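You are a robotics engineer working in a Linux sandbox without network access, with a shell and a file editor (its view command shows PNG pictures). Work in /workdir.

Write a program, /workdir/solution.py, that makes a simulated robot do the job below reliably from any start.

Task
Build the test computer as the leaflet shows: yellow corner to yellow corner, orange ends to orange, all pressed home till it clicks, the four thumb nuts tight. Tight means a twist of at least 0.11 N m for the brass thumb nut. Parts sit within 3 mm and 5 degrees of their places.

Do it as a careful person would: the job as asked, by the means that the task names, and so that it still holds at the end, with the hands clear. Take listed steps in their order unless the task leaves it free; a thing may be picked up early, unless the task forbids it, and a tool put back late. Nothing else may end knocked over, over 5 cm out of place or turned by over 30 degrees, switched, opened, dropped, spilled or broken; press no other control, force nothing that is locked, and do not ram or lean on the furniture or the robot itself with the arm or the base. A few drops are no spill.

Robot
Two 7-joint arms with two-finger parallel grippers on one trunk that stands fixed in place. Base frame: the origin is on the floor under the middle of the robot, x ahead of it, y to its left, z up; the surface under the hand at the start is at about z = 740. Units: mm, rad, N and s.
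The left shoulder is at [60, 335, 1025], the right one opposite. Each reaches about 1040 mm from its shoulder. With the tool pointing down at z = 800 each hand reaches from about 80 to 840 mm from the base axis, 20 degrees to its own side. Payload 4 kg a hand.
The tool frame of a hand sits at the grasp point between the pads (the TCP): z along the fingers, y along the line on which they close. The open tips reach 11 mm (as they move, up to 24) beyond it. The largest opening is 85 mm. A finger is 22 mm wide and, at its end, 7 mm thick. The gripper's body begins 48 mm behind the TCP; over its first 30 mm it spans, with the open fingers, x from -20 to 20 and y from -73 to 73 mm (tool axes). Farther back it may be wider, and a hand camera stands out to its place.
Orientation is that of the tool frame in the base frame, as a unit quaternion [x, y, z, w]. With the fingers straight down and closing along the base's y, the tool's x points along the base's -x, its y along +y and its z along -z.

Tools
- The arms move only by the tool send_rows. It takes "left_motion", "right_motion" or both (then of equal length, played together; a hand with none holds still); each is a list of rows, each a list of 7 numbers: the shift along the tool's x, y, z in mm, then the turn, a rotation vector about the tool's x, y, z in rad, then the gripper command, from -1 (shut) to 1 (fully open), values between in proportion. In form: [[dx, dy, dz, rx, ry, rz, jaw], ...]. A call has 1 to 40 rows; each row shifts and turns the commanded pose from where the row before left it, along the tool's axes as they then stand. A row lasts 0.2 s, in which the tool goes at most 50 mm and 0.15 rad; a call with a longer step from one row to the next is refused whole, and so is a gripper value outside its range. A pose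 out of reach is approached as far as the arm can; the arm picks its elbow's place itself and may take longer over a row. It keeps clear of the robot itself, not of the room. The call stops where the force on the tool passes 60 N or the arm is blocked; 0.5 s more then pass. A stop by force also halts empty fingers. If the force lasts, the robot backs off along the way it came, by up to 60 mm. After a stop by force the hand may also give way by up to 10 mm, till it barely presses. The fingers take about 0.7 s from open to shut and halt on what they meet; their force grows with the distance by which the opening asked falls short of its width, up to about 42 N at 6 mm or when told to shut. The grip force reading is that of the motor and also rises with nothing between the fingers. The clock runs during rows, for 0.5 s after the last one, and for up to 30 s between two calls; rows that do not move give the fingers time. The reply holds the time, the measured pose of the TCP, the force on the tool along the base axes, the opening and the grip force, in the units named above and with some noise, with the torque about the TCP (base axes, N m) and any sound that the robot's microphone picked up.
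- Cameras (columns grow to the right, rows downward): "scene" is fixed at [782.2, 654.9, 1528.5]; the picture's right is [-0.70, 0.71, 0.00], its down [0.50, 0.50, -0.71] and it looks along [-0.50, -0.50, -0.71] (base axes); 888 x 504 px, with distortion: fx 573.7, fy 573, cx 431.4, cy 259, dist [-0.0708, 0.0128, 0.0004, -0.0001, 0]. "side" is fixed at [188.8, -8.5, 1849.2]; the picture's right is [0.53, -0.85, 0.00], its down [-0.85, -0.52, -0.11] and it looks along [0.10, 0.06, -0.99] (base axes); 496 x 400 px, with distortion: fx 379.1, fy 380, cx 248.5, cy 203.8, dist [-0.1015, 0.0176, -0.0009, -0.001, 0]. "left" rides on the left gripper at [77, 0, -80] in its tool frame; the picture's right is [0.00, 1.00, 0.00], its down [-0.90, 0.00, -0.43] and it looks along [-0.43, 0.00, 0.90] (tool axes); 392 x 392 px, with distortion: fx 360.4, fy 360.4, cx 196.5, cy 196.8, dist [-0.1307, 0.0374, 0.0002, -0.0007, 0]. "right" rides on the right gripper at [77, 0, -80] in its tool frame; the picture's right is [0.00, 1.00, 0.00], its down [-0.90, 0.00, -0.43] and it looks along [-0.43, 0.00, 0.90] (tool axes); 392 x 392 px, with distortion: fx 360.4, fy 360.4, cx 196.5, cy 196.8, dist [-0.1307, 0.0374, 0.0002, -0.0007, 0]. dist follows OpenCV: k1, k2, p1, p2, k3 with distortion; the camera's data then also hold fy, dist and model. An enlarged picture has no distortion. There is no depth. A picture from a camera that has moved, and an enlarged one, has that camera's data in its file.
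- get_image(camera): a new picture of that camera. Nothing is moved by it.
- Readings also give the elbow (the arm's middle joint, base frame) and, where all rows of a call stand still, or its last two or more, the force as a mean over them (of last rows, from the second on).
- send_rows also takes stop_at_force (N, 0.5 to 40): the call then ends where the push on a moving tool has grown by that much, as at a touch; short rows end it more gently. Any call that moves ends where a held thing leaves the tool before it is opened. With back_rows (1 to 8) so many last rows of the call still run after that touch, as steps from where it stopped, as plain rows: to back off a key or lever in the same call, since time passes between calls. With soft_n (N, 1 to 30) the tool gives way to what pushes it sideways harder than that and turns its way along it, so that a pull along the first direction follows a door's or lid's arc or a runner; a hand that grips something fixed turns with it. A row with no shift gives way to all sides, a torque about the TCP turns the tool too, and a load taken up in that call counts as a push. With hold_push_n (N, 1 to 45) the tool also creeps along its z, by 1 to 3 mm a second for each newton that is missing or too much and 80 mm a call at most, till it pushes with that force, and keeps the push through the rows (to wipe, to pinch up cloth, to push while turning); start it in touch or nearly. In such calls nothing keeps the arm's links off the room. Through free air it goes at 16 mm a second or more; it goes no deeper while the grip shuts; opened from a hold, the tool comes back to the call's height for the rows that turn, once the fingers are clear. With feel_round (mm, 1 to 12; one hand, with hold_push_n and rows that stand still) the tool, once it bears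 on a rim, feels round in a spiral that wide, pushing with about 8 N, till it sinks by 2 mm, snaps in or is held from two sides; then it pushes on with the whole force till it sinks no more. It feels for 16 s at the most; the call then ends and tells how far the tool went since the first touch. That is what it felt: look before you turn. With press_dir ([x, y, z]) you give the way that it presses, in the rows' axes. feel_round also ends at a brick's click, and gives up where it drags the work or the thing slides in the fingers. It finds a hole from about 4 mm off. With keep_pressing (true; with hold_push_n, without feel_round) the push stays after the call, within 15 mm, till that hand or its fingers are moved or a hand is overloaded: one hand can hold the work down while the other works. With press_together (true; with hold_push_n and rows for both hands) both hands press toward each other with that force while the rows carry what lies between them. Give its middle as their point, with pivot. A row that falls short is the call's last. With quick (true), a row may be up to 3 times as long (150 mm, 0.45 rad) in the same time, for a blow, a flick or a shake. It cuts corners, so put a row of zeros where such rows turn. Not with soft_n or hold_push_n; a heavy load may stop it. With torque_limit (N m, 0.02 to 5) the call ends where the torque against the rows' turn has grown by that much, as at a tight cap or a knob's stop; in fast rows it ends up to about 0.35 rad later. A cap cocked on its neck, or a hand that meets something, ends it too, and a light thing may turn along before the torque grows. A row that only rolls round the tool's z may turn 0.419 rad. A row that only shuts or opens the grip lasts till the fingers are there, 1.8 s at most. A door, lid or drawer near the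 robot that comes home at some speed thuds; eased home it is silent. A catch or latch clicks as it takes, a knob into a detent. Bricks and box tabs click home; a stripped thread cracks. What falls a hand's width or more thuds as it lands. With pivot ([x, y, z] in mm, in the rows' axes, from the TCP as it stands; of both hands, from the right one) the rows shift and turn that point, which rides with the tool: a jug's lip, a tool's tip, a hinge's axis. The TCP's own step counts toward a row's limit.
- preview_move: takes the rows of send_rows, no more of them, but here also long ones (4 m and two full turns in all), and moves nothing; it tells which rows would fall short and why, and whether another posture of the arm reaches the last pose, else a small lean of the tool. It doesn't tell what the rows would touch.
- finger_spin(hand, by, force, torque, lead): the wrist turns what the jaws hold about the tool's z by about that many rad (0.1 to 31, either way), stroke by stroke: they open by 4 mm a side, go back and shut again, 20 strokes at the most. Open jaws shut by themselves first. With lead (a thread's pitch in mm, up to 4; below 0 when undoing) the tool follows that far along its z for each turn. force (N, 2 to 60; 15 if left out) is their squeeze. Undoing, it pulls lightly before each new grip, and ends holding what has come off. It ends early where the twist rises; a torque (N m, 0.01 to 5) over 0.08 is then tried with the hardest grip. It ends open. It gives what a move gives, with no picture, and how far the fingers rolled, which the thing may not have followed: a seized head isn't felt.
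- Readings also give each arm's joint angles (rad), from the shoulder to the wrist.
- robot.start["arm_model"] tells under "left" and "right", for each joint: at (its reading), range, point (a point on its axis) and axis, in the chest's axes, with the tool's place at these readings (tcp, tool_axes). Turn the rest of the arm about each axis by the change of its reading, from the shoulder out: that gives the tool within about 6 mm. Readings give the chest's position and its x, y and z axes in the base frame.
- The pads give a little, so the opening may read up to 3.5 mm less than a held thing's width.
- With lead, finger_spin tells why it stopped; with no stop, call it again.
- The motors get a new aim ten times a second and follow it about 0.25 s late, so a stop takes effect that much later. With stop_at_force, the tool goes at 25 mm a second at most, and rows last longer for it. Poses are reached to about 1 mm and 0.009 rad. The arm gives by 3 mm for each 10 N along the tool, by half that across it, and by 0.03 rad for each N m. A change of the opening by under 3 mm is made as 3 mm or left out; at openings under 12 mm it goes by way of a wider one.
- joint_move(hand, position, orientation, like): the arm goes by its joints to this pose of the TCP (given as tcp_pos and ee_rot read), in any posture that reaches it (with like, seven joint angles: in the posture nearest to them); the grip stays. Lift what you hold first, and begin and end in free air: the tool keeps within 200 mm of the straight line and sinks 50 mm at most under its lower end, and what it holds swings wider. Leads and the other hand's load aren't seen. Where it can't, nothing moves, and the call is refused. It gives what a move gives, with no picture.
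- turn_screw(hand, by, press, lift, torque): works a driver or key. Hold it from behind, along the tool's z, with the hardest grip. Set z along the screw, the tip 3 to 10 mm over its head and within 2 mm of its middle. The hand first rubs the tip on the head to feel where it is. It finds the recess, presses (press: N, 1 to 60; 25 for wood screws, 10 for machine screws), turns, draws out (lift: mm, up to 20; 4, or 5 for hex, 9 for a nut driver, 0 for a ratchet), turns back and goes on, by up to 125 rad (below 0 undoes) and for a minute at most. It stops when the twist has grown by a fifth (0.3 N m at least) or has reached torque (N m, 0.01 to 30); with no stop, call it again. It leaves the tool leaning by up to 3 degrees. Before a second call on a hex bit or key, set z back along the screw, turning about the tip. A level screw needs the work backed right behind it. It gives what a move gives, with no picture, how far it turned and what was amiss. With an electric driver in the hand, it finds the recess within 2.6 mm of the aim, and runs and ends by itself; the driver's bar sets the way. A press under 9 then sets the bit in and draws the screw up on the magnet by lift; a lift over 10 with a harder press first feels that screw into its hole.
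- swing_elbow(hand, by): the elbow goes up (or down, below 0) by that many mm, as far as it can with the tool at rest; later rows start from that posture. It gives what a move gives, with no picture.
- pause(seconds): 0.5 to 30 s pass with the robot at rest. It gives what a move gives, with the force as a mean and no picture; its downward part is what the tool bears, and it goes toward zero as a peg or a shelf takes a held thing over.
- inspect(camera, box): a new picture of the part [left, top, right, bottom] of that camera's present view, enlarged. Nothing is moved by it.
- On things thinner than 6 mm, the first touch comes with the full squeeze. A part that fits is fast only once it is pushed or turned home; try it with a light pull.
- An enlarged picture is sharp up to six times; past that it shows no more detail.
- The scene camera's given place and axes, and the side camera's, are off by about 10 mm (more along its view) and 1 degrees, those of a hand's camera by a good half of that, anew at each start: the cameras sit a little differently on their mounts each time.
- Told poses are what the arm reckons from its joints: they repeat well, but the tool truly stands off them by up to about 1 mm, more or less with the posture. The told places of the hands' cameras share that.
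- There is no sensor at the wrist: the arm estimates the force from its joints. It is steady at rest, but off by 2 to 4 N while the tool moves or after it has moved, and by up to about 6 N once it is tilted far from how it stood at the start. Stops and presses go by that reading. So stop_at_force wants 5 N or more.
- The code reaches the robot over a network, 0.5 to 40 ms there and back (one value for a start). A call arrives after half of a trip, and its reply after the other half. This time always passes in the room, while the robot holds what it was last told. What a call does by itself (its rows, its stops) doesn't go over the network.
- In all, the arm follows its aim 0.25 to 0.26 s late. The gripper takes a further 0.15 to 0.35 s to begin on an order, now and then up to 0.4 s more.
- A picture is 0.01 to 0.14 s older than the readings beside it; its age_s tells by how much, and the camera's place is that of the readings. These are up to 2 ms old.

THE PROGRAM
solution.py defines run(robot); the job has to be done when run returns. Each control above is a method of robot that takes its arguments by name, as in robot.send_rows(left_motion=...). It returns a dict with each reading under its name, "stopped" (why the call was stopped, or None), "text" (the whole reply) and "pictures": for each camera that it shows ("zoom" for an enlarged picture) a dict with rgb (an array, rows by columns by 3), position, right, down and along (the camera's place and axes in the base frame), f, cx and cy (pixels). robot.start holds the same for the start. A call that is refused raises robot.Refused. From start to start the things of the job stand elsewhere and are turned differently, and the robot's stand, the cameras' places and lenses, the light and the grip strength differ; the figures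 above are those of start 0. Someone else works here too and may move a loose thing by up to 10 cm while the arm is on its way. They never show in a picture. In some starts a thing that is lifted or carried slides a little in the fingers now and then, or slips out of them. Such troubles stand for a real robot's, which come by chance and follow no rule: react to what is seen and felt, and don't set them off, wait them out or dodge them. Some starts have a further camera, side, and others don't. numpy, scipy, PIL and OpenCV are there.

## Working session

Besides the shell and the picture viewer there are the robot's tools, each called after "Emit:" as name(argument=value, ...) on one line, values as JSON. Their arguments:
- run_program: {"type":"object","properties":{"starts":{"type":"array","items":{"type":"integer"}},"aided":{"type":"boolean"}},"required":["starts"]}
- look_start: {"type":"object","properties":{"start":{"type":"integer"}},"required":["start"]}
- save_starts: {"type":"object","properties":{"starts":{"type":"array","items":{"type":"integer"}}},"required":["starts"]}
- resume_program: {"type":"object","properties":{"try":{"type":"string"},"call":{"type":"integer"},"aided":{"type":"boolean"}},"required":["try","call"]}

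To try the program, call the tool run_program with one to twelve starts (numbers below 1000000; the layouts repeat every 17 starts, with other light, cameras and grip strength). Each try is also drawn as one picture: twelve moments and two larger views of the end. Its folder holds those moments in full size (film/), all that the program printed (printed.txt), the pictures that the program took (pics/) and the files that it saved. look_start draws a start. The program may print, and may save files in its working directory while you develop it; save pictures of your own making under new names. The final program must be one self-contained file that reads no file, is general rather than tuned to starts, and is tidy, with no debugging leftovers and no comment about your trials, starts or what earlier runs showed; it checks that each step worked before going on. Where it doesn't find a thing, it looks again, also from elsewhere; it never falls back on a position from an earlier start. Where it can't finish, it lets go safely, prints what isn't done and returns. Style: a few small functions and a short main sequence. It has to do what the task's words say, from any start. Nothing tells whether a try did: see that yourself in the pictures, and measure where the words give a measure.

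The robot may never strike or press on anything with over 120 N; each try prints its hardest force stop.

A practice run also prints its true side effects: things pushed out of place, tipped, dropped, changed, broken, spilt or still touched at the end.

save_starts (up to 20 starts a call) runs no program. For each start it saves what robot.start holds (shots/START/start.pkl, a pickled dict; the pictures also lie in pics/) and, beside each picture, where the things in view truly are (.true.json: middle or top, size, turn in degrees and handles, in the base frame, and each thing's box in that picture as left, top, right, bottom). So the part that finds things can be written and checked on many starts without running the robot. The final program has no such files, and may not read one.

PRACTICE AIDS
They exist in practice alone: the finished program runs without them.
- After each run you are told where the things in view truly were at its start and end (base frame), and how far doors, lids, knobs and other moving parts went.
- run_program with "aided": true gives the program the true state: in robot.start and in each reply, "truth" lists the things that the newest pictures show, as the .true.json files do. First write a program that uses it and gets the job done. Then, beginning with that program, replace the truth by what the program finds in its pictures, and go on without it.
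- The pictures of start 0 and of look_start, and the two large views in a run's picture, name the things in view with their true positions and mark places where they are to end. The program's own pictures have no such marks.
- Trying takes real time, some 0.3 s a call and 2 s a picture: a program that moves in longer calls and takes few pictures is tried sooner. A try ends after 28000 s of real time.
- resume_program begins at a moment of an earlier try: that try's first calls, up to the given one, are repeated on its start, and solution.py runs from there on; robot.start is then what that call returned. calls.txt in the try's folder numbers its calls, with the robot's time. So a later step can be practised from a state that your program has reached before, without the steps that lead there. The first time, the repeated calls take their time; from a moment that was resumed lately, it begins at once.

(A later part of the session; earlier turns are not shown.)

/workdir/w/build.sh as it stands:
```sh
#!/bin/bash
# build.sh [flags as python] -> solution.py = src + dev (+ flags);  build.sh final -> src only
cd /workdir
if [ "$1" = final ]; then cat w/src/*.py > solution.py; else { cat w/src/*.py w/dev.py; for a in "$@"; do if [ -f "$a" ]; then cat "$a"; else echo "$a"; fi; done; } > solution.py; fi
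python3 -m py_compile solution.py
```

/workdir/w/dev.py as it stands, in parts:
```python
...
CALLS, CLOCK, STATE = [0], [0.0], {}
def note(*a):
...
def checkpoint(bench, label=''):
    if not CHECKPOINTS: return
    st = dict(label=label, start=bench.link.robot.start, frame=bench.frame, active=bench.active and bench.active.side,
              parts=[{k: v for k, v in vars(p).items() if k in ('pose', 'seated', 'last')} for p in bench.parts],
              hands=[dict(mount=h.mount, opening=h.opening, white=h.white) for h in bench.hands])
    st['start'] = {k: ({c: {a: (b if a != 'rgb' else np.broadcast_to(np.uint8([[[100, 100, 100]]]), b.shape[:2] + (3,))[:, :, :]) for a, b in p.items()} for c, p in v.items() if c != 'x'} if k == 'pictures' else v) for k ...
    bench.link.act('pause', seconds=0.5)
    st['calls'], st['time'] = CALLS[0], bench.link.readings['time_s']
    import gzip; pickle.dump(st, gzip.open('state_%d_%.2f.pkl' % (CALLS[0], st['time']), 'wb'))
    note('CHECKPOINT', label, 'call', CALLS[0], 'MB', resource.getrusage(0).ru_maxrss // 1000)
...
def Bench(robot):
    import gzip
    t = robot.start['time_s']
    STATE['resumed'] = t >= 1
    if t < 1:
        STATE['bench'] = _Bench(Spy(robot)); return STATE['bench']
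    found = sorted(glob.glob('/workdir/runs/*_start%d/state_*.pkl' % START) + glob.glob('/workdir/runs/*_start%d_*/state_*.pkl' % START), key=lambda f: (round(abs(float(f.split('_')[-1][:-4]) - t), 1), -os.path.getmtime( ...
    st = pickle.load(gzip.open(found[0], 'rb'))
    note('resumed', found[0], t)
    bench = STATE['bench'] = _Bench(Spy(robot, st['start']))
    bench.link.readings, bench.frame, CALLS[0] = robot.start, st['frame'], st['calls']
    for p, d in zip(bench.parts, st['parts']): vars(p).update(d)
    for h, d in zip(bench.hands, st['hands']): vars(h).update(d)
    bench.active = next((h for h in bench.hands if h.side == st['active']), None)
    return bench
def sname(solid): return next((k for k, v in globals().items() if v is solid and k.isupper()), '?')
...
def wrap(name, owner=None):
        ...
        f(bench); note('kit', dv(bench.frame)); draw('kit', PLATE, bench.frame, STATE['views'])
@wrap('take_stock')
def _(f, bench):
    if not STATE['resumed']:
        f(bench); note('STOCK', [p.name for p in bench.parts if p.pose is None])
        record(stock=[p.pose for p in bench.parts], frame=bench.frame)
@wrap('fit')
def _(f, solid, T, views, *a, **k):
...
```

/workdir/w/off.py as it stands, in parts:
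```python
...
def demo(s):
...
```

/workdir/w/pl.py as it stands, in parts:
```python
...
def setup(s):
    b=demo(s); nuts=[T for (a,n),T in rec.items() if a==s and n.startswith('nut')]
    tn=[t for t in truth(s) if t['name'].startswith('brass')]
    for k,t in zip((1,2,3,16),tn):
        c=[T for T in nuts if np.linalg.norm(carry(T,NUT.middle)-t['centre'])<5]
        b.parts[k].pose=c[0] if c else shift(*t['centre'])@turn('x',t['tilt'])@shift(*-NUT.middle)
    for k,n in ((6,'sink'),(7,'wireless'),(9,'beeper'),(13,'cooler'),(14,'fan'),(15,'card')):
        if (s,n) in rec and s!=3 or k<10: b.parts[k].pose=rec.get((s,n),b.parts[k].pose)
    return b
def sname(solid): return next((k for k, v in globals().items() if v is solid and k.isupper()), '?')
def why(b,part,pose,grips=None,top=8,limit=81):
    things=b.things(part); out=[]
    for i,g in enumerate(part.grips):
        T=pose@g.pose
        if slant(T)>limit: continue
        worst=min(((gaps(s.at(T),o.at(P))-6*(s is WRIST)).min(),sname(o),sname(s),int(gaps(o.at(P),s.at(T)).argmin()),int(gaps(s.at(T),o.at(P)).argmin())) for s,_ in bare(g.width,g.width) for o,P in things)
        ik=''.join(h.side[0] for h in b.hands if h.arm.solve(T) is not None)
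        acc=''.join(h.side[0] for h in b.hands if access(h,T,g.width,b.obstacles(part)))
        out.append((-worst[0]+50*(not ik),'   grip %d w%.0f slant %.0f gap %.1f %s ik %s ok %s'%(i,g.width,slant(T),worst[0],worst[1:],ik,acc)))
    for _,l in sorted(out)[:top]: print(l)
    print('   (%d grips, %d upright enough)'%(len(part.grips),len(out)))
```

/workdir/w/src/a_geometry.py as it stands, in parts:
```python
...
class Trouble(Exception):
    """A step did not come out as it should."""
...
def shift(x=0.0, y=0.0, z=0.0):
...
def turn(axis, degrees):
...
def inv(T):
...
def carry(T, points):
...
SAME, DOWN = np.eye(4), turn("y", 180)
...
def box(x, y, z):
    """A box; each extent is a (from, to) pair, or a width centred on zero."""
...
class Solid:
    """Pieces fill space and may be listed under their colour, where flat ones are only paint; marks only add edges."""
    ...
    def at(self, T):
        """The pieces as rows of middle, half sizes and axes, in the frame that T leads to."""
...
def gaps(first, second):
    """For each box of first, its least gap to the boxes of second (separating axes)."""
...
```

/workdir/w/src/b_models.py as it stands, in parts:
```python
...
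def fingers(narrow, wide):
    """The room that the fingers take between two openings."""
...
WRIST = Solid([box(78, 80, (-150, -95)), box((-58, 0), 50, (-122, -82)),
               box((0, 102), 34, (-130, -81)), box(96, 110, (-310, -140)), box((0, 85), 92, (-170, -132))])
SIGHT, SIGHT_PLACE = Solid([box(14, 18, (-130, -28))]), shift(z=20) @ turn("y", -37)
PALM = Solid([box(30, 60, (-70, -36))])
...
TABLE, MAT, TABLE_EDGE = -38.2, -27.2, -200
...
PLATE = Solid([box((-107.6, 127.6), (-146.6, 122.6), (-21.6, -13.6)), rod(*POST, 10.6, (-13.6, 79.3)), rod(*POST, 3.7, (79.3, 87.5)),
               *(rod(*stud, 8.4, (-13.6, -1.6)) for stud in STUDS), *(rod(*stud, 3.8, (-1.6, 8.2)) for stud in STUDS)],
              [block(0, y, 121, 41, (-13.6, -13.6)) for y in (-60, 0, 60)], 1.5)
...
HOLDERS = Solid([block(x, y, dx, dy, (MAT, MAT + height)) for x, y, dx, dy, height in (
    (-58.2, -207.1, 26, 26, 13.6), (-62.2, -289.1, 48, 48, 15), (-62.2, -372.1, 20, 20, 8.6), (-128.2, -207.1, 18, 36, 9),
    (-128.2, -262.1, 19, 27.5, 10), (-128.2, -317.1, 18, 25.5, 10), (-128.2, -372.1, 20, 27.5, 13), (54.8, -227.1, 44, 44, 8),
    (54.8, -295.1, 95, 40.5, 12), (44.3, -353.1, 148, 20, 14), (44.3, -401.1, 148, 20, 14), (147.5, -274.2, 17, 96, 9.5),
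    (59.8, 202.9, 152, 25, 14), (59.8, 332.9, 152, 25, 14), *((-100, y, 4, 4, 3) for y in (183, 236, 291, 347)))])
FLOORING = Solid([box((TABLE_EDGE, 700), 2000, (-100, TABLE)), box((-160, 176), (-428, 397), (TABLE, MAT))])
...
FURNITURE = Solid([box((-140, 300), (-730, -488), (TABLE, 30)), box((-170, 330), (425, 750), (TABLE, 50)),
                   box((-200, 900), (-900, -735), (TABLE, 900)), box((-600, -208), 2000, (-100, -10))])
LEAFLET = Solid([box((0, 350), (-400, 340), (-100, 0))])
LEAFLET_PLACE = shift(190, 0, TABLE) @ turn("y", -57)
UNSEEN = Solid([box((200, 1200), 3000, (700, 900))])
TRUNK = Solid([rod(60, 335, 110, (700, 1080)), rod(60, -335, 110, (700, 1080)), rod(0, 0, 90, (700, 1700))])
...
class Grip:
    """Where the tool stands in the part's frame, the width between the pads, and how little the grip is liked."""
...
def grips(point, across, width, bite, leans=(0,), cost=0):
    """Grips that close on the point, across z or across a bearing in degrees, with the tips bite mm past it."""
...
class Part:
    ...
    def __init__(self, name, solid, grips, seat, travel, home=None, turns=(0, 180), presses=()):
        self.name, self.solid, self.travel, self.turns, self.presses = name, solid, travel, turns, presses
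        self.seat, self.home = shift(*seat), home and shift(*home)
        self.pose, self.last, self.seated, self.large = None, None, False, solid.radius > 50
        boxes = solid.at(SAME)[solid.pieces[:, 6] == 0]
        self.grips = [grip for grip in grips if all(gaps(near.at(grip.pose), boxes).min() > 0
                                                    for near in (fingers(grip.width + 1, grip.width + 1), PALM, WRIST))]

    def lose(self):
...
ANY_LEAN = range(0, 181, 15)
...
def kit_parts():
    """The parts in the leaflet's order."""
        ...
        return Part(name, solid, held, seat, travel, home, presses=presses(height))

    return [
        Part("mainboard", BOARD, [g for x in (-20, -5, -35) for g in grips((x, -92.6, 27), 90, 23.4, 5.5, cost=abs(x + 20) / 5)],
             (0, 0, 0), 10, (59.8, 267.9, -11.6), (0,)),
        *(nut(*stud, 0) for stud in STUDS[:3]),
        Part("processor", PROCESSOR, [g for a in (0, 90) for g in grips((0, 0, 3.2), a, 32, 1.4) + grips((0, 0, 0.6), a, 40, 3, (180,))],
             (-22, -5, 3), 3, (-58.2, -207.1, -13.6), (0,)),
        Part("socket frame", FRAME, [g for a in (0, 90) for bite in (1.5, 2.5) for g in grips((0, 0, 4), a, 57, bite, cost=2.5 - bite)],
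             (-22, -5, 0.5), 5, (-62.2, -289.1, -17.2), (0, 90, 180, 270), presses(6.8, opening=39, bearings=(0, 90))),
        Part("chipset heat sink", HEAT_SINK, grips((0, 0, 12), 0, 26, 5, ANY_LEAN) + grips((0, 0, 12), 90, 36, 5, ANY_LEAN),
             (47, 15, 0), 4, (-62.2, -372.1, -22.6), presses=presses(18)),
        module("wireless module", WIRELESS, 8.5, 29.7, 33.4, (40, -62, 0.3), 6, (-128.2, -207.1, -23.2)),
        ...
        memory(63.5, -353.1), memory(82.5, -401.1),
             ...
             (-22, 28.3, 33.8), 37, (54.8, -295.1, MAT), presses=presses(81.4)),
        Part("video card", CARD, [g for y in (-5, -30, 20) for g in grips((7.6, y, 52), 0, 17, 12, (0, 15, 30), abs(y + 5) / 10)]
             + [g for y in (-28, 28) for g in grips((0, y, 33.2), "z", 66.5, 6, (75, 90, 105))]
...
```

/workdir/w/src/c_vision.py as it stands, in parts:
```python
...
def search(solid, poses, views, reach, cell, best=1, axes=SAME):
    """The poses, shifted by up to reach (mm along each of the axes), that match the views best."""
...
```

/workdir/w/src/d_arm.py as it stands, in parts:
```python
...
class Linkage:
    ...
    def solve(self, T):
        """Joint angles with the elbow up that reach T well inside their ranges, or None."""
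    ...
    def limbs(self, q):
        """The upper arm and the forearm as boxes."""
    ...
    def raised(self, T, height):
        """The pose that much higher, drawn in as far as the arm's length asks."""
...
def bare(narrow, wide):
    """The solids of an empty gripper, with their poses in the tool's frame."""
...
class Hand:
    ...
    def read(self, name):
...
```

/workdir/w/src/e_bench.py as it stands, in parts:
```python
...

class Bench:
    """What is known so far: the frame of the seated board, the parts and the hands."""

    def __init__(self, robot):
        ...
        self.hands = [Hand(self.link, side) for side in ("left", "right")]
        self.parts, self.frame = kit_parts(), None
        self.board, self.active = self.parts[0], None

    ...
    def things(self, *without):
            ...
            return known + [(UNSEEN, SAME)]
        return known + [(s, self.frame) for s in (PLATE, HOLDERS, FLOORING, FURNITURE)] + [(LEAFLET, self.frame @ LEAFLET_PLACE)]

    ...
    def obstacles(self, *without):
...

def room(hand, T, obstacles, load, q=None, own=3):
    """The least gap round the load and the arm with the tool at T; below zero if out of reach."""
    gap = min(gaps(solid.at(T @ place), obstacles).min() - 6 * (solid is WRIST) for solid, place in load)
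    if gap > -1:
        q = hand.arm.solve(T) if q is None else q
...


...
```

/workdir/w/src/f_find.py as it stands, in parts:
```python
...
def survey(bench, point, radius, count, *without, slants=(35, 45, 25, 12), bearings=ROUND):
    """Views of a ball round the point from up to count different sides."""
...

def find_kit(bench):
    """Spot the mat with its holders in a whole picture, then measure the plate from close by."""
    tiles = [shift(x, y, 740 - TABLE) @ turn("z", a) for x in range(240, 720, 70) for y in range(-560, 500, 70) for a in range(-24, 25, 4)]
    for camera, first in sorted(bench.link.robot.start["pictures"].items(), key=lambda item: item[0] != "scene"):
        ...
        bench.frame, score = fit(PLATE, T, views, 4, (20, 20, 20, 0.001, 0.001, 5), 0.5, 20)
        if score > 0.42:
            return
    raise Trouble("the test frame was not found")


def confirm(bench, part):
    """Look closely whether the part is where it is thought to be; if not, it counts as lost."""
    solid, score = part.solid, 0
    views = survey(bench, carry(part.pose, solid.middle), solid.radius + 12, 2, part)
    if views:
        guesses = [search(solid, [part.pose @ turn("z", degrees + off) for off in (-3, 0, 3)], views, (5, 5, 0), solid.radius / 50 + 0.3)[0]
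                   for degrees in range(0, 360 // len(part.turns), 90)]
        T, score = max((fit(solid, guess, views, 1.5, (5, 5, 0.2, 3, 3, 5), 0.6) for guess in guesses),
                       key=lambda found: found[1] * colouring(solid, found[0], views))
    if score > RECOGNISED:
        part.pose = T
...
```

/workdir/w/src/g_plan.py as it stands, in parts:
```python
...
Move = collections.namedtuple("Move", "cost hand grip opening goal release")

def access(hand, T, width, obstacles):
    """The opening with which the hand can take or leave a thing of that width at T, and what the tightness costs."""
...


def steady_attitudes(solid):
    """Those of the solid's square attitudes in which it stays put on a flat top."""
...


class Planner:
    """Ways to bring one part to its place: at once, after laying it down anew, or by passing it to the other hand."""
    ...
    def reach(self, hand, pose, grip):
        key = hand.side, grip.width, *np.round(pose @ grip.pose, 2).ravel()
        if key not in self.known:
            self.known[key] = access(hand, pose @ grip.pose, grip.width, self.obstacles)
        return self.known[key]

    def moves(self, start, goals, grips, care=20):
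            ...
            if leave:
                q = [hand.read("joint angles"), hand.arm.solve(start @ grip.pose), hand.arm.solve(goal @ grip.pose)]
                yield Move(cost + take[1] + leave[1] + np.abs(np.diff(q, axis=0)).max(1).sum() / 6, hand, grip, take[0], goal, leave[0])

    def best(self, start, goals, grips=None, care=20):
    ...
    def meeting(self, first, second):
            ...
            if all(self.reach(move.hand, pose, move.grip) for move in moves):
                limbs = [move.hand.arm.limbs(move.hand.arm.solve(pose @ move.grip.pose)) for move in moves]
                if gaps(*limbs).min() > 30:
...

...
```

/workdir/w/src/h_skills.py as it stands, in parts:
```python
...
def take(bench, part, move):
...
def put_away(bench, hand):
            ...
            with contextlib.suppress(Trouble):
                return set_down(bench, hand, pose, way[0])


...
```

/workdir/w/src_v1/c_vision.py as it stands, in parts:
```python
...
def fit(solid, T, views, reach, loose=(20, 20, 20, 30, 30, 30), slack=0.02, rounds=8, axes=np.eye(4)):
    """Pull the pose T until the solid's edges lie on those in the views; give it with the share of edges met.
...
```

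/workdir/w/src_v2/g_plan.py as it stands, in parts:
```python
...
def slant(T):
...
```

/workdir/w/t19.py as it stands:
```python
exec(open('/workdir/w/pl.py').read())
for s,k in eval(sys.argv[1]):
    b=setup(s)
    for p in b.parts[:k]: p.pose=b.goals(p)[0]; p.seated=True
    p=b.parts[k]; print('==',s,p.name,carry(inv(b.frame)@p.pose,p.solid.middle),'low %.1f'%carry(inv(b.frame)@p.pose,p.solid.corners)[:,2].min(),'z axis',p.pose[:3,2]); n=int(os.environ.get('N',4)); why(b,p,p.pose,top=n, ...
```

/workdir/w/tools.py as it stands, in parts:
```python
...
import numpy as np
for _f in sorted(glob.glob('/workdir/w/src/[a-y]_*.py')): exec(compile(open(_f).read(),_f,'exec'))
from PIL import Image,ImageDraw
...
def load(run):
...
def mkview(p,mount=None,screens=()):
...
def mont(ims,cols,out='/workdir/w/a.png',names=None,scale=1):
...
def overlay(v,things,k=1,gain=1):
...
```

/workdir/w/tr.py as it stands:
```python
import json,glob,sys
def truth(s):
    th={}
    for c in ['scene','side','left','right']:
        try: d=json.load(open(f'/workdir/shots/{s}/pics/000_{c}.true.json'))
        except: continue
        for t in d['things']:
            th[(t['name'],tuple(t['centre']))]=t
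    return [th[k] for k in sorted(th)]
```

View /workdir/w/a.png

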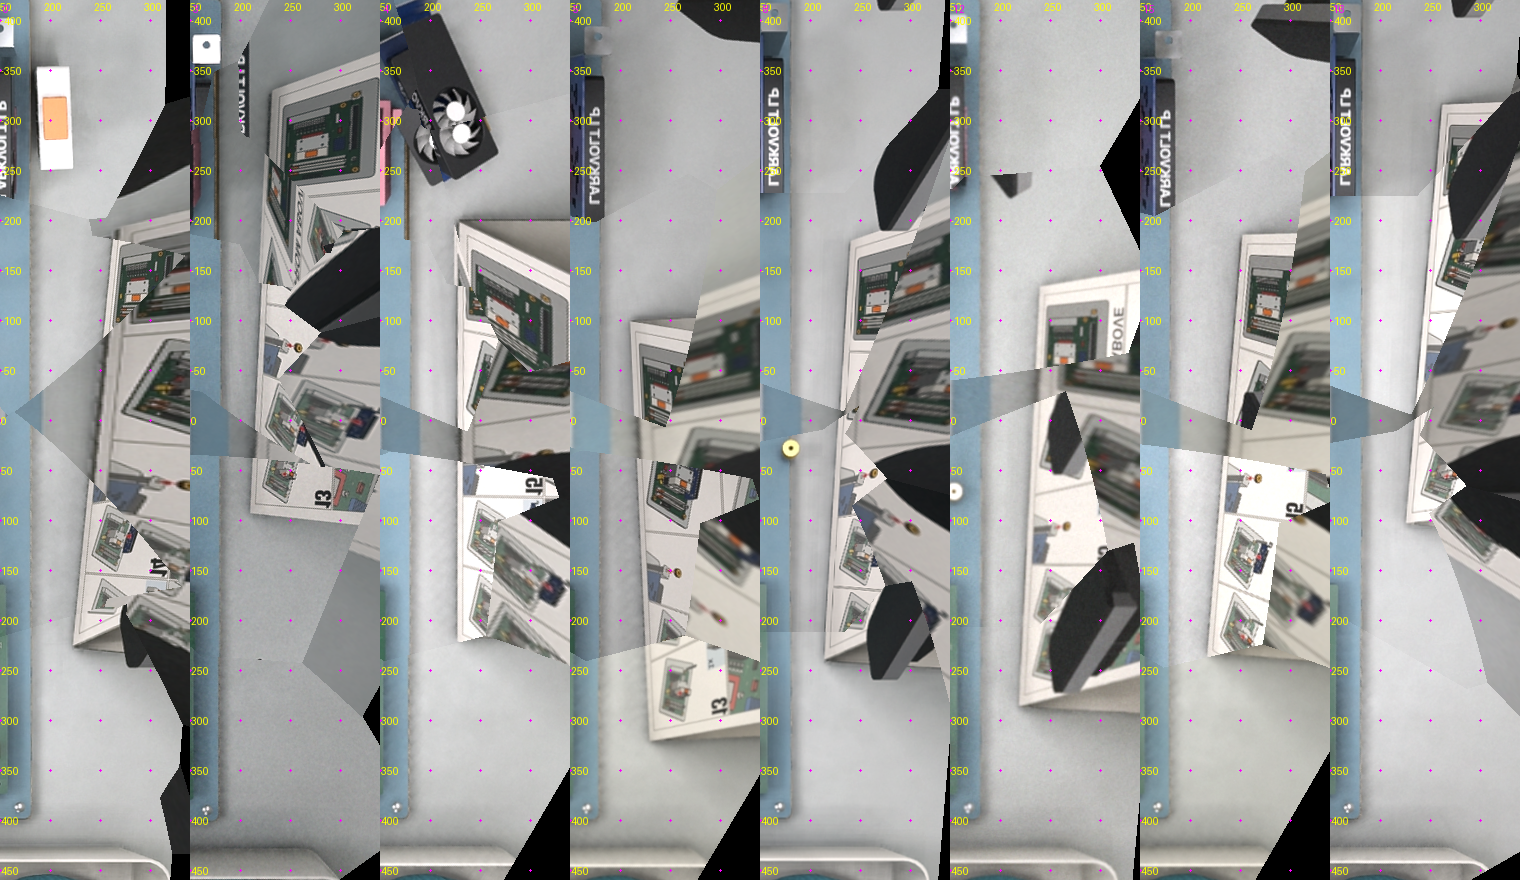

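```bash
cd /workdir; cat > /tmp/dbg7.py <<'EOF'
exec(open('/workdir/w/pl.py').read())
SHEET=Solid([box((0,297),420,(-1,0))],[],3)
ims=[];nm=[]
for s in (0,2,3,4,5,8,12,15,16):
    S=load(f'022_start{s}'); b=demo(s)
    vs=[mkview(S[k],screens=[(fingers(85,85),S[k]['tool'])]) for k in S if re.match('station_130|plate',k)]
    t0=time.time()
    guesses=[b.frame@shift(235,y,TABLE)@turn('z',a)@turn('y',-sl) for y in range(-120,121,30) for a in range(-10,11,2) for sl in range(45,76,5)]
    T=search(SHEET,guesses,vs,(40,16,0),4)[0]
    T,sc=fit(SHEET,T,vs,6,(20,20,1,1,10,5),0.5,20)
    print(s,len(vs),(inv(b.frame)@T)[:3,3],Rotation.from_matrix(T[:3,:3]).as_euler('ZYX',True),'%.2f %.1f'%(sc,time.time()-t0))
    if s in (4,5):
        ims+=[overlay(v,[(SHEET,T)],1,1.1) for v in vs]
mont(ims,5,scale=.8)
EOF
python3 /tmp/dbg7.py
```

```text
0 7 [243.96  13.45 -40.08] [  5.76 -51.23  -0.18] 0.72 1.0
2 5 [220.51 -99.81 -32.22] [  1.51 -41.85   0.15] 0.74 0.7
3 7 [ 227.25 -114.64  -42.52] [  2.48 -52.66   1.8 ] 0.64 0.9
4 7 [226.1   16.47 -33.64] [ -0.07 -42.59   0.24] 0.76 0.9
5 7 [226.17 106.63 -39.69] [ -2.68 -45.83   0.48] 0.61 0.9
8 7 [231.16  26.86 -36.96] [  3.93 -44.3    1.68] 0.65 0.9
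12 7 [228.19  74.64 -33.54] [  2.9  -47.32  -0.14] 0.76 0.9
15 7 [233.02  29.55 -33.35] [  4.65 -42.39   0.14] 0.74 0.9
16 7 [243.4  -97.36 -39.88] [  5.63 -45.96  -1.25] 0.65 0.9
```

View /workdir/w/a.png

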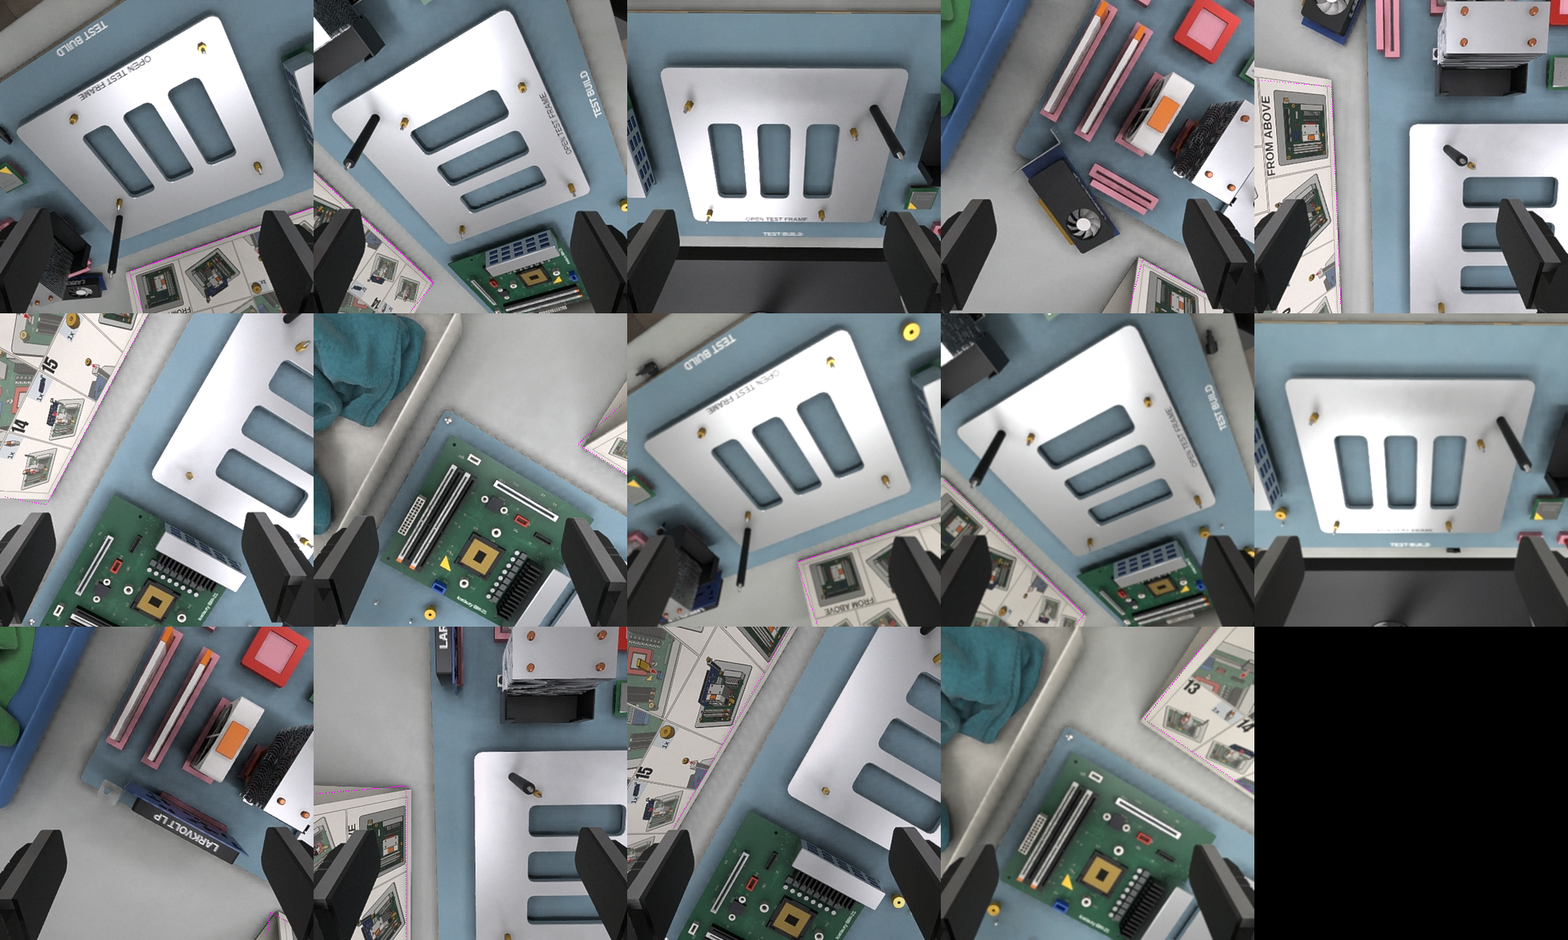

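```bash
cd /workdir; cp -r w/src w/src_v3; python3 - <<'EOF'
def sub(p,*pairs):
    p='/workdir/w/src/'+p; s=open(p).read()
    for a,b in pairs:
        assert a in s,(p,a); s=s.replace(a,b)
    open(p,'w').write(s)
sub('b_models.py',
('''LEAFLET = Solid([box((0, 350), (-400, 340), (-100, 0))])
LEAFLET_PLACE = shift(190, 0, TABLE) @ turn("y", -57)
''','''LEAFLET, LEAFLET_SLOPE = Solid([box((0, 297), 420, (-1, 0))], [], 3), 46
LEAFLET_STAND, LEAFLET_STRIP = (Solid([box((0, 330), width, (-100, 4))]) for width in (432, 720))
'''),
('''        self.grips = [grip for grip in grips if all(gaps(near.at(grip.pose), boxes).min() > 0
                                                    for near in (fingers(grip.width + 1, grip.width + 1), PALM, WRIST))]
''','''        beside = [Grip(grip.pose @ shift(x), grip.width, grip.cost + abs(x) / 2) for grip in grips for x in (0, -3.5, 3.5)]
        self.grips = [grip for grip in beside if all(gaps(near.at(grip.pose), boxes).min() > 0
                                                     for near in (fingers(grip.width + 1, grip.width + 1), PALM, WRIST))]
'''),
('''[g for a in (0, 90) for bite in (1.5, 2.5) for g in grips((0, 0, 4), a, 57, bite, cost=2.5 - bite)]''',
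 '''[g for y in (-18, 18) for g in grips((0, y, 4), 0, 57, 2.5) + grips((y, 0, 4), 90, 57, 2.5)]'''),
('''grips((0, 0, 12), 0, 26, 5, ANY_LEAN) + grips((0, 0, 12), 90, 36, 5, ANY_LEAN),''',
 '''[g for across, width in ((0, 26), (90, 36)) for bite in (5, 1)
                                              for g in grips((0, 0, 12), across, width, bite, ANY_LEAN, 2.5 - bite / 2)],'''),
('''[g for y in (-5, -30, 20) for g in grips((7.6, y, 52), 0, 17, 12, (0, 15, 30), abs(y + 5) / 10)]''',
 '''[g for y in (-5, -20, -35, 20) for g in grips((7.6, y, 56), 0, 17, 8, (0, 15, 30), abs(y + 15) / 10)]'''),
)
sub('e_bench.py',
('self.parts, self.frame = kit_parts(), None','self.parts, self.frame = kit_parts(), None\n        self.leaflet = LEAFLET_STRIP, shift(200, 0, TABLE) @ turn("y", -55)'),
('''        return known + [(s, self.frame) for s in (PLATE, HOLDERS, FLOORING, FURNITURE)] + [(LEAFLET, self.frame @ LEAFLET_PLACE)]''',
'''        fixed = (PLATE, SAME), (HOLDERS, SAME), (FLOORING, shift(z=-BRUSH)), (FURNITURE, SAME), self.leaflet
        return known + [(solid, self.frame @ T) for solid, T in fixed]'''),
('''class Bench:''','''BRUSH = 1.2  # by how much a fingertip may brush the mat or the table


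class Bench:'''),
('''def room(hand, T, obstacles, load, q=None, own=3):
    """The least gap round the load and the arm with the tool at T; below zero if out of reach."""
    gap = min(gaps(solid.at(T @ place), obstacles).min() - 6 * (solid is WRIST) for solid, place in load)
''','''def clearance(T, obstacles, load):
    return min(gaps(solid.at(T @ place), obstacles).min() - 6 * (solid is WRIST) for solid, place in load)


def room(hand, T, obstacles, load, q=None, own=3):
    """The least gap round the load and the arm with the tool at T; below zero if out of reach."""
    gap = clearance(T, obstacles, load)
'''))
sub('f_find.py',
('''        if score > 0.42:
            return
    raise Trouble("the test frame was not found")
''','''        if score > 0.42:
            return
    raise Trouble("the test frame was not found")


def find_leaflet(bench):
    """Narrow the strip behind the mat, which the hands keep out of, down to where the leaflet stands."""
    views = [view for y in (-190, 190) for view in survey(bench, carry(bench.frame, (200, y, TABLE)), 200, 1, LEAFLET_STRIP)]
    guesses = [bench.frame @ shift(235, y, TABLE) @ turn("z", a) @ turn("y", -LEAFLET_SLOPE - more)
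               for y in range(-150, 151, 30) for a in range(-10, 11, 2) for more in (-5, 0, 5)]
    if len(views) == 2:
        T, score = fit(LEAFLET, search(LEAFLET, guesses, views, (40, 16, 0), 4)[0], views, 6, (20, 20, 1, 1, 5, 5), 0.5, 20)
        if score > 0.45:
            bench.leaflet = LEAFLET_STAND, inv(bench.frame) @ T @ turn("y", -6)
'''))
sub('z_main.py',('        find_kit(bench)\n','        find_kit(bench)\n        find_leaflet(bench)\n'))
s=open('/workdir/w/src/g_plan.py').read()
a=s.index('def access('); b=s.index('def steady_attitudes')
s=s[:a]+'''def access(T, width, obstacles):
    """The opening with which a gripper can take or leave a thing of that width at T, and what the tightness costs."""
    if clearance(T, obstacles, bare(width, width)[:1]) < 0.5:
        return None
    hidden = min(gaps(SIGHT.at(T @ shift(z=-back) @ SIGHT_PLACE), obstacles)[0] for back in (5, 25)) < 0
    ways = []
    for opening in {min(width + 2 * play, 85) for play in (7, 4.5, 3, 2)}:
        gap = min(clearance(T @ shift(z=-back), obstacles, bare(width, opening)) for back in (0, 20, 45))
        if gap > 0.5:
            ways.append((3 * hidden + max(slant(T @ SIGHT_PLACE) - 45, 0) / 15 + 2 / gap + 12 / (opening - width), opening))
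    return min(ways, default=None)


def reachable(hand, T, obstacles):
    """The joint angles at T, if the arm can also rise from there and back off."""
    q = hand.arm.solve(T)
    if q is not None and gaps(hand.arm.limbs(q), obstacles[3:]).min() > 12:
        if all(hand.arm.solve(P) is not None for P in (hand.arm.raised(T, 40), T @ shift(z=-50))):
            return q
    return None


'''+s[b:]
s=s.replace('''        key = hand.side, grip.width, *np.round(pose @ grip.pose, 2).ravel()
        if key not in self.known:
            self.known[key] = access(hand, pose @ grip.pose, grip.width, self.obstacles)
        return self.known[key]
''','''        """What it costs the hand to have that grip on the part in that pose, with the opening and the joint angles; or None."""
        T = pose @ grip.pose
        key = grip.width, *np.round(T, 2).ravel()
        if key not in self.known:
            way = access(T, grip.width, self.obstacles)
            self.known[key] = {one: (*way, q) for one in self.bench.hands if way and (q := reachable(one, T, self.obstacles)) is not None}
        return self.known[key].get(hand)
''').replace('''                q = [hand.read("joint angles"), hand.arm.solve(start @ grip.pose), hand.arm.solve(goal @ grip.pose)]
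                yield Move(cost + take[1] + leave[1] + np.abs(np.diff(q, axis=0)).max(1).sum() / 6, hand, grip, take[0], goal, leave[0])
''','''                swing = np.abs(np.diff([hand.read("joint angles"), take[2], leave[2]], axis=0)).max(1).sum()
                yield Move(cost + take[0] + leave[0] + swing / 6, hand, grip, take[1], goal, leave[1])
''').replace('''move.hand.arm.limbs(move.hand.arm.solve(pose @ move.grip.pose))''','''move.hand.arm.limbs(self.reach(move.hand, pose, move.grip)[2])''')
open('/workdir/w/src/g_plan.py','w').write(s)
sub('h_skills.py',('pose, way[0])','pose, way[1])'))
s=open('/workdir/w/pl.py').read()
s=s.replace("if access(h,T,g.width,b.obstacles(part)))","if Planner(b,part).reach(h,pose,g))").replace("    return b\n","""    L={0:(244,13,5.8),1:(235,-55,2),2:(220,-100,1.5),3:(227,-115,2.5),4:(226,16,0),5:(226,107,-2.7),8:(231,27,4),12:(228,75,2.9),15:(233,30,4.6),16:(243,-97,5.6)}
    if s in L: b.leaflet=LEAFLET_STAND,shift(*L[s][:2],TABLE)@turn('z',L[s][2])@turn('y',-52)
    return b
""")
open('/workdir/w/pl.py','w').write(s)
EOF
(python3 w/t18.py '(0,2,4,15)' '(1,2,3,5,6,7,9,13,14,15,16)' > /tmp/o1.txt 2>&1 &  python3 w/t18.py '(9,12,16,5)' '(1,2,3,5,6,7,9,13,14,15,16)' > /tmp/o2.txt 2>&1; wait); cat /tmp/o1.txt /tmp/o2.txt | grep -v -E "thumb nut [01]s \[tilt [0-2] [^[]*$"
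```

```text
== 0
   5 socket fr 0s [tilt 0 sl0 r c4 w57 o71/71 g0]
   6 chipset h 1s [tilt 15 sl10 l c6 w36 o50/50 g15]
   7 wireless  9s  TROUBLE no way was found to get hold of the wireless module
   9 beeper mo 0s [tilt 90 sl38 l c21 w12 o26/21 g52]
  13 tower coo 0s [tilt 0 sl0 r c2 w40 o54/54 g0]
  14 cooler fa 0s [tilt 0 sl0 r c6 w80 o85/85 g0]
  15 video car 0s [tilt 0 sl0 r c3 w17 o31/31 g0]
== 2
   5 socket fr 0s [tilt 0 sl0 l c4 w57 o71/71 g0]
   6 chipset h 0s [tilt 15 sl15 r c6 w36 o42/45 g0]
   7 wireless  11s  TROUBLE no way was found to get hold of the wireless module
   9 beeper mo 4s  TROUBLE no way was found to get hold of the beeper module
  13 tower coo 0s [tilt 90 sl20 r c44 w84 o85/85 g70]
  14 cooler fa 0s [tilt 0 sl0 r c6 w80 o85/85 g0]
  15 video car 0s [tilt 0 sl0 r c3 w17 o31/31 g0]
== 4
   1 thumb nut 7s  TROUBLE no way was found to get hold of the thumb nut
   5 socket fr 0s [tilt 0 sl0 l c4 w57 o71/71 g0]
   6 chipset h 0s [tilt 21 sl9 r c10 w36 o50/45 g30]
   7 wireless  0s  TROUBLE no way was found to get hold of the wireless module
   9 beeper mo 0s [tilt 90 sl52 l c18 w12 o21/21 g38]
  13 tower coo 0s [tilt 0 sl0 r c2 w40 o54/54 g0]
  14 cooler fa 0s [tilt 0 sl0 r c6 w80 o85/85 g0]
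  15 video car 0s [tilt 85 sl6 r c2 w50 o64/64 g63 > l c4 w17 o31/31 g0]
== 15
   5 socket fr 0s [tilt 0 sl0 l c4 w57 o71/71 g0]
   6 chipset h 6s [tilt 39 sl9 r c10 w26 o40/40 g9][tilt 39 sl39 l c7 w36 o45/50 g0]
   7 wireless  0s  TROUBLE no way was found to get hold of the wireless module
   9 beeper mo 3s  TROUBLE no way was found to get hold of the beeper module
  13 tower coo 0s [tilt 90 sl0 r c25 w84 o85/85 g41 > l c2 w40 o54/54 g0]
  14 cooler fa 0s [tilt 0 sl0 r c6 w80 o85/85 g0]
  15 video car 0s [tilt 0 sl0 r c3 w17 o31/31 g0]
== 9
   5 socket fr 0s [tilt 0 sl0 r c4 w57 o71/71 g0]
   6 chipset h 7s [tilt 24 sl9 r c8 w26 o40/40 g9][tilt 24 sl24 r c5 w36 o50/45 g0]
   7 wireless  3s  TROUBLE no way was found to get hold of the wireless module
   9 beeper mo 3s  TROUBLE no way was found to get hold of the beeper module
  13 tower coo 0s [tilt 0 sl0 r c2 w40 o54/54 g0]
  14 cooler fa 0s [tilt 0 sl0 r c6 w80 o85/85 g0]
  15 video car 0s [tilt 0 sl0 r c3 w17 o31/31 g0]
== 12
   5 socket fr 0s [tilt 0 sl0 r c4 w57 o71/71 g0]
   6 chipset h 9s [tilt 25 sl11 r c10 w26 o40/40 g11][tilt 25 sl25 r c5 w36 o50/45 g0]
   7 wireless  0s  TROUBLE no way was found to get hold of the wireless module
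   9 beeper mo 2s  TROUBLE no way was found to get hold of the beeper module
  13 tower coo 0s [tilt 0 sl0 r c2 w40 o54/54 g0]
  14 cooler fa 1s [tilt 0 sl0 r c6 w80 o85/85 g0]
  15 video car 1s [tilt 0 sl0 r c4 w17 o31/31 g0]
== 16
   1 thumb nut 11s [tilt 90 sl15 r c19 w16 o30/30 g15][tilt 90 sl60 r c13 w16 o30/30 g30]
   5 socket fr 0s [tilt 0 sl0 r c8 w57 o71/71 g0]
   6 chipset h 0s [tilt 31 sl14 r c15 w36 o50/45 g45]
   7 wireless  0s  TROUBLE no way was found to get hold of the wireless module
   9 beeper mo 8s [tilt 90 sl15 r c20 w12 o26/26 g15][tilt 90 sl60 r c11 w12 o26/26 g30]
  13 tower coo 0s [tilt 0 sl0 r c2 w40 o54/54 g0]
  14 cooler fa 0s [tilt 0 sl0 r c6 w80 o85/85 g0]
  15 video car 0s [tilt 0 sl0 r c3 w17 o31/31 g0]
== 5
   1 thumb nut 15s [tilt 90 sl16 r c23 w16 o25/30 g16][tilt 90 sl61 l c15 w16 o25/30 g30]
   5 socket fr 0s [tilt 0 sl0 l c4 w57 o71/71 g0]
   6 chipset h 0s [tilt 32 sl17 r c11 w36 o50/50 g15]
   7 wireless  0s  TROUBLE no way was found to get hold of the wireless module
   9 beeper mo 3s  TROUBLE no way was found to get hold of the beeper module
  13 tower coo 0s [tilt 0 sl0 r c2 w40 o54/54 g0]
  14 cooler fa 0s [tilt 0 sl0 r c6 w80 o85/85 g0]
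  15 video car 0s [tilt 0 sl0 r c3 w17 o31/31 g0]
```

```bash
cd /workdir; sed -i "s/print('  goal'); why(b,p,b.goals(p)\[0\],top=n)/os.environ.get('G') and why(b,p,b.goals(p)[0],top=n)/" w/t19.py; N=5 python3 w/t19.py '[(0,7),(2,7),(4,7),(5,7),(12,7),(16,7),(2,9),(15,9),(12,9),(5,9),(9,9),(4,1)]'
```

```text
== 0 wireless module [-149.11  -96.82  -23.55] low -27.8 z axis [-0.85  0.53 -0.01]
   grip 68 w30 slant 45 gap 4.0 ('FLOORING', '?', 1, 2) ik r ok r
   grip 56 w30 slant 52 gap 3.8 ('FURNITURE', '?', 3, 13) ik r ok r
   grip 80 w30 slant 38 gap 3.4 ('FLOORING', '?', 1, 3) ik r ok r
   grip 92 w30 slant 30 gap 2.9 ('FLOORING', '?', 1, 3) ik r ok r
   grip 94 w30 slant 30 gap 2.9 ('FLOORING', '?', 1, 10) ik r ok r
   (204 grips, 42 upright enough)
== 2 wireless module [-158.87 -183.03  -22.82] low -27.1 z axis [-0.39  0.92 -0.01]
   grip 82 w30 slant 38 gap 3.5 ('FURNITURE', 'WRIST', 3, 2) ik r ok r
   grip 94 w30 slant 30 gap 3.5 ('FLOORING', '?', 1, 10) ik r ok r
   grip 104 w30 slant 15 gap 2.7 ('FLOORING', '?', 1, 3) ik r ok r
   grip 106 w30 slant 15 gap 2.7 ('FLOORING', '?', 1, 10) ik r ok r
   grip 93 w30 slant 30 gap 1.8 ('FLOORING', '?', 1, 10) ik r ok r
   (204 grips, 42 upright enough)
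== 4 wireless module [-151.61 -224.77  -22.87] low -27.3 z axis [ 0.44 -0.9   0.02]
   grip 61 w30 slant 44 gap -5.5 ('HOLDERS', '?', 3, 3) ik r ok 
   grip 73 w30 slant 37 gap -6.0 ('HOLDERS', '?', 3, 3) ik r ok 
   grip 85 w30 slant 29 gap -6.5 ('HOLDERS', '?', 3, 3) ik r ok 
   grip 98 w30 slant 14 gap -6.7 ('HOLDERS', '?', 3, 3) ik l ok 
   grip 60 w30 slant 44 gap -6.7 ('HOLDERS', '?', 3, 3) ik r ok 
   (204 grips, 42 upright enough)
== 5 wireless module [-155.49 -300.69  -23.08] low -27.3 z axis [ 0.16 -0.99 -0.  ]
   grip 85 w30 slant 30 gap -5.2 ('HOLDERS', '?', 5, 2) ik r ok 
   grip 73 w30 slant 38 gap -5.3 ('HOLDERS', '?', 5, 2) ik r ok 
   grip 61 w30 slant 45 gap -5.5 ('HOLDERS', '?', 5, 2) ik r ok 
   grip 84 w30 slant 30 gap -5.8 ('HOLDERS', '?', 5, 2) ik r ok 
   grip 72 w30 slant 38 gap -6.0 ('HOLDERS', '?', 5, 2) ik r ok 
   (204 grips, 42 upright enough)
== 12 wireless module [-163.77 -163.38  -24.7 ] low -38.3 z axis [-0.75 -0.56 -0.36]
   grip 202 w30 slant 27 gap -12.8 ('BOARD', 'WRIST', 0, 2) ik r ok 
   grip 201 w30 slant 27 gap -13.6 ('BOARD', 'WRIST', 0, 2) ik r ok 
   grip 203 w30 slant 27 gap -14.5 ('BOARD', 'WRIST', 0, 2) ik r ok 
   grip 89 w30 slant 54 gap -14.7 ('FURNITURE', '?', 3, 6) ik r ok 
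   grip 87 w30 slant 54 gap -17.4 ('FURNITURE', '?', 3, 6) ik r ok 
   (204 grips, 30 upright enough)
== 16 wireless module [-173.18 -212.88  -35.54] low -40.4 z axis [-1.    0.02 -0.03]
   grip 193 w30 slant 43 gap -11.0 ('HOLDERS', 'WRIST', 0, 2) ik r ok 
   grip 192 w30 slant 43 gap -11.4 ('SECURITY', '?', 1, 14) ik r ok 
   grip 194 w30 slant 43 gap -14.3 ('SECURITY', '?', 1, 14) ik r ok 
   grip 104 w30 slant 17 gap -40.3 ('TRUNK', 'WRIST', 1, 3) ik l ok 
   grip 106 w30 slant 17 gap -40.3 ('TRUNK', 'WRIST', 1, 3) ik l ok 
   (204 grips, 42 upright enough)
== 2 beeper module [-177.23 -278.29  -32.86] low -39.8 z axis [ 0. -1. -0.]
   grip 1597 w12 slant 15 gap 0.3 ('FLOORING', '?', 1, 4) ik l ok 
   grip 1596 w12 slant 15 gap -0.0 ('FLOORING', '?', 1, 5) ik l ok 
   grip 1598 w12 slant 15 gap -0.9 ('FLOORING', '?', 1, 5) ik l ok 
   grip 1513 w12 slant 17 gap -2.5 ('FLOORING', '?', 1, 5) ik l ok 
   grip 1512 w12 slant 17 gap -2.9 ('FLOORING', '?', 1, 5) ik l ok 
   (1620 grips, 450 upright enough)
== 15 beeper module [ -25.56 -455.92  -33.09] low -41.3 z axis [-0.93 -0.36  0.01]
   grip 86 w12 slant 38 gap -4.7 ('FLOORING', '?', 1, 6) ik l ok 
   grip 84 w12 slant 38 gap -5.4 ('FLOORING', '?', 1, 6) ik l ok 
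   grip 85 w12 slant 38 gap -6.1 ('FLOORING', '?', 1, 6) ik l ok 
   grip 172 w12 slant 48 gap -13.8 ('HOLDERS', '?', 2, 15) ik l ok 
   grip 171 w12 slant 48 gap -14.4 ('FLOORING', '?', 1, 13) ik l ok 
   (1620 grips, 462 upright enough)
== 12 beeper module [-150.71 -435.78  -27.35] low -39.1 z axis [-0.  0. -1.]
   grip 714 w12 slant 45 gap -4.9 ('FLOORING', '?', 1, 3) ik r ok 
   grip 715 w12 slant 45 gap -4.9 ('FLOORING', '?', 1, 3) ik r ok 
   grip 716 w12 slant 45 gap -4.9 ('FLOORING', '?', 1, 3) ik r ok 
   grip 985 w12 slant 45 gap -5.2 ('FLOORING', '?', 1, 3) ik r ok 
   grip 986 w12 slant 45 gap -5.2 ('FLOORING', '?', 1, 3) ik r ok 
   (1620 grips, 216 upright enough)
== 5 beeper module [-169.34  -85.04  -32.99] low -38.9 z axis [0.15 0.99 0.02]
   grip 1561 w12 slant 45 gap -4.5 ('FLOORING', '?', 1, 9) ik lr ok 
   grip 1565 w12 slant 45 gap -4.5 ('FLOORING', '?', 1, 2) ik l ok 
   grip 1573 w12 slant 38 gap -4.6 ('FLOORING', '?', 1, 9) ik lr ok 
   grip 1585 w12 slant 30 gap -4.6 ('FLOORING', '?', 1, 9) ik lr ok 
   grip 1597 w12 slant 17 gap -4.7 ('FLOORING', '?', 1, 9) ik r ok 
   (1620 grips, 468 upright enough)
== 9 beeper module [-103.99 -374.68  -22.6 ] low -29.5 z axis [0.61 0.79 0.  ]
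   grip 1575 w12 slant 38 gap 0.6 ('FLOORING', '?', 1, 3) ik r ok 
   grip 74 w12 slant 32 gap 0.1 ('FLOORING', '?', 1, 3) ik r ok 
   grip 1587 w12 slant 30 gap 0.1 ('HOLDERS', '?', 6, 11) ik r ok 
   grip 1577 w12 slant 38 gap -0.2 ('HOLDERS', '?', 6, 10) ik r ok 
   grip 1598 w12 slant 15 gap -0.5 ('FLOORING', '?', 1, 10) ik r ok 
   (1620 grips, 462 upright enough)
== 4 thumb nut [-169.59  303.66  -31.  ] low -38.1 z axis [-0.01  0.01  1.  ]
   grip 1141 w16 slant 1 gap -0.8 ('FLOORING', '?', 1, 2) ik r ok 
   grip 1145 w16 slant 1 gap -0.8 ('FLOORING', '?', 1, 9) ik r ok 
   grip 1135 w16 slant 14 gap -1.2 ('FLOORING', '?', 1, 2) ik lr ok 
   grip 1139 w16 slant 14 gap -1.2 ('FLOORING', '?', 1, 9) ik r ok 
   grip 1609 w16 slant 30 gap -1.3 ('FLOORING', '?', 1, 10) ik r ok 
   (1692 grips, 1260 upright enough)
```

```bash
cd /workdir; python3 - <<'EOF'
s=open('/workdir/w/dev.py').read()
s=s.replace("@wrap('take_stock')","""@wrap('find_leaflet')
def _(f, bench):
    if not STATE['resumed']:
        f(bench); T = bench.leaflet[1]; note('leaflet', sname(bench.leaflet[0]), T[:3, 3], Rotation.from_matrix(T[:3, :3]).as_euler('ZYX', True), STATE['fits'][-1][1])
@wrap('take_stock')""")
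s=s.replace("frame=bench.frame, active","frame=bench.frame, leaflet=(sname(bench.leaflet[0]), bench.leaflet[1]), active")
s=s.replace("    bench.active = next(","    bench.leaflet = globals()[st['leaflet'][0]], st['leaflet'][1]\n    bench.active = next(")
s=s.replace("frame=bench.frame)\n@wrap('fit')","frame=bench.frame, leaflet=(sname(bench.leaflet[0]), bench.leaflet[1]))\n@wrap('fit')")
open('/workdir/w/dev.py','w').write(s)
EOF
w/build.sh 'STOP_AT=0'; python3 -c "
import time;t=time.time();exec(open('w/tools.py').read());kit_parts();print(time.time()-t)"
```

```text
2.415433883666992
```

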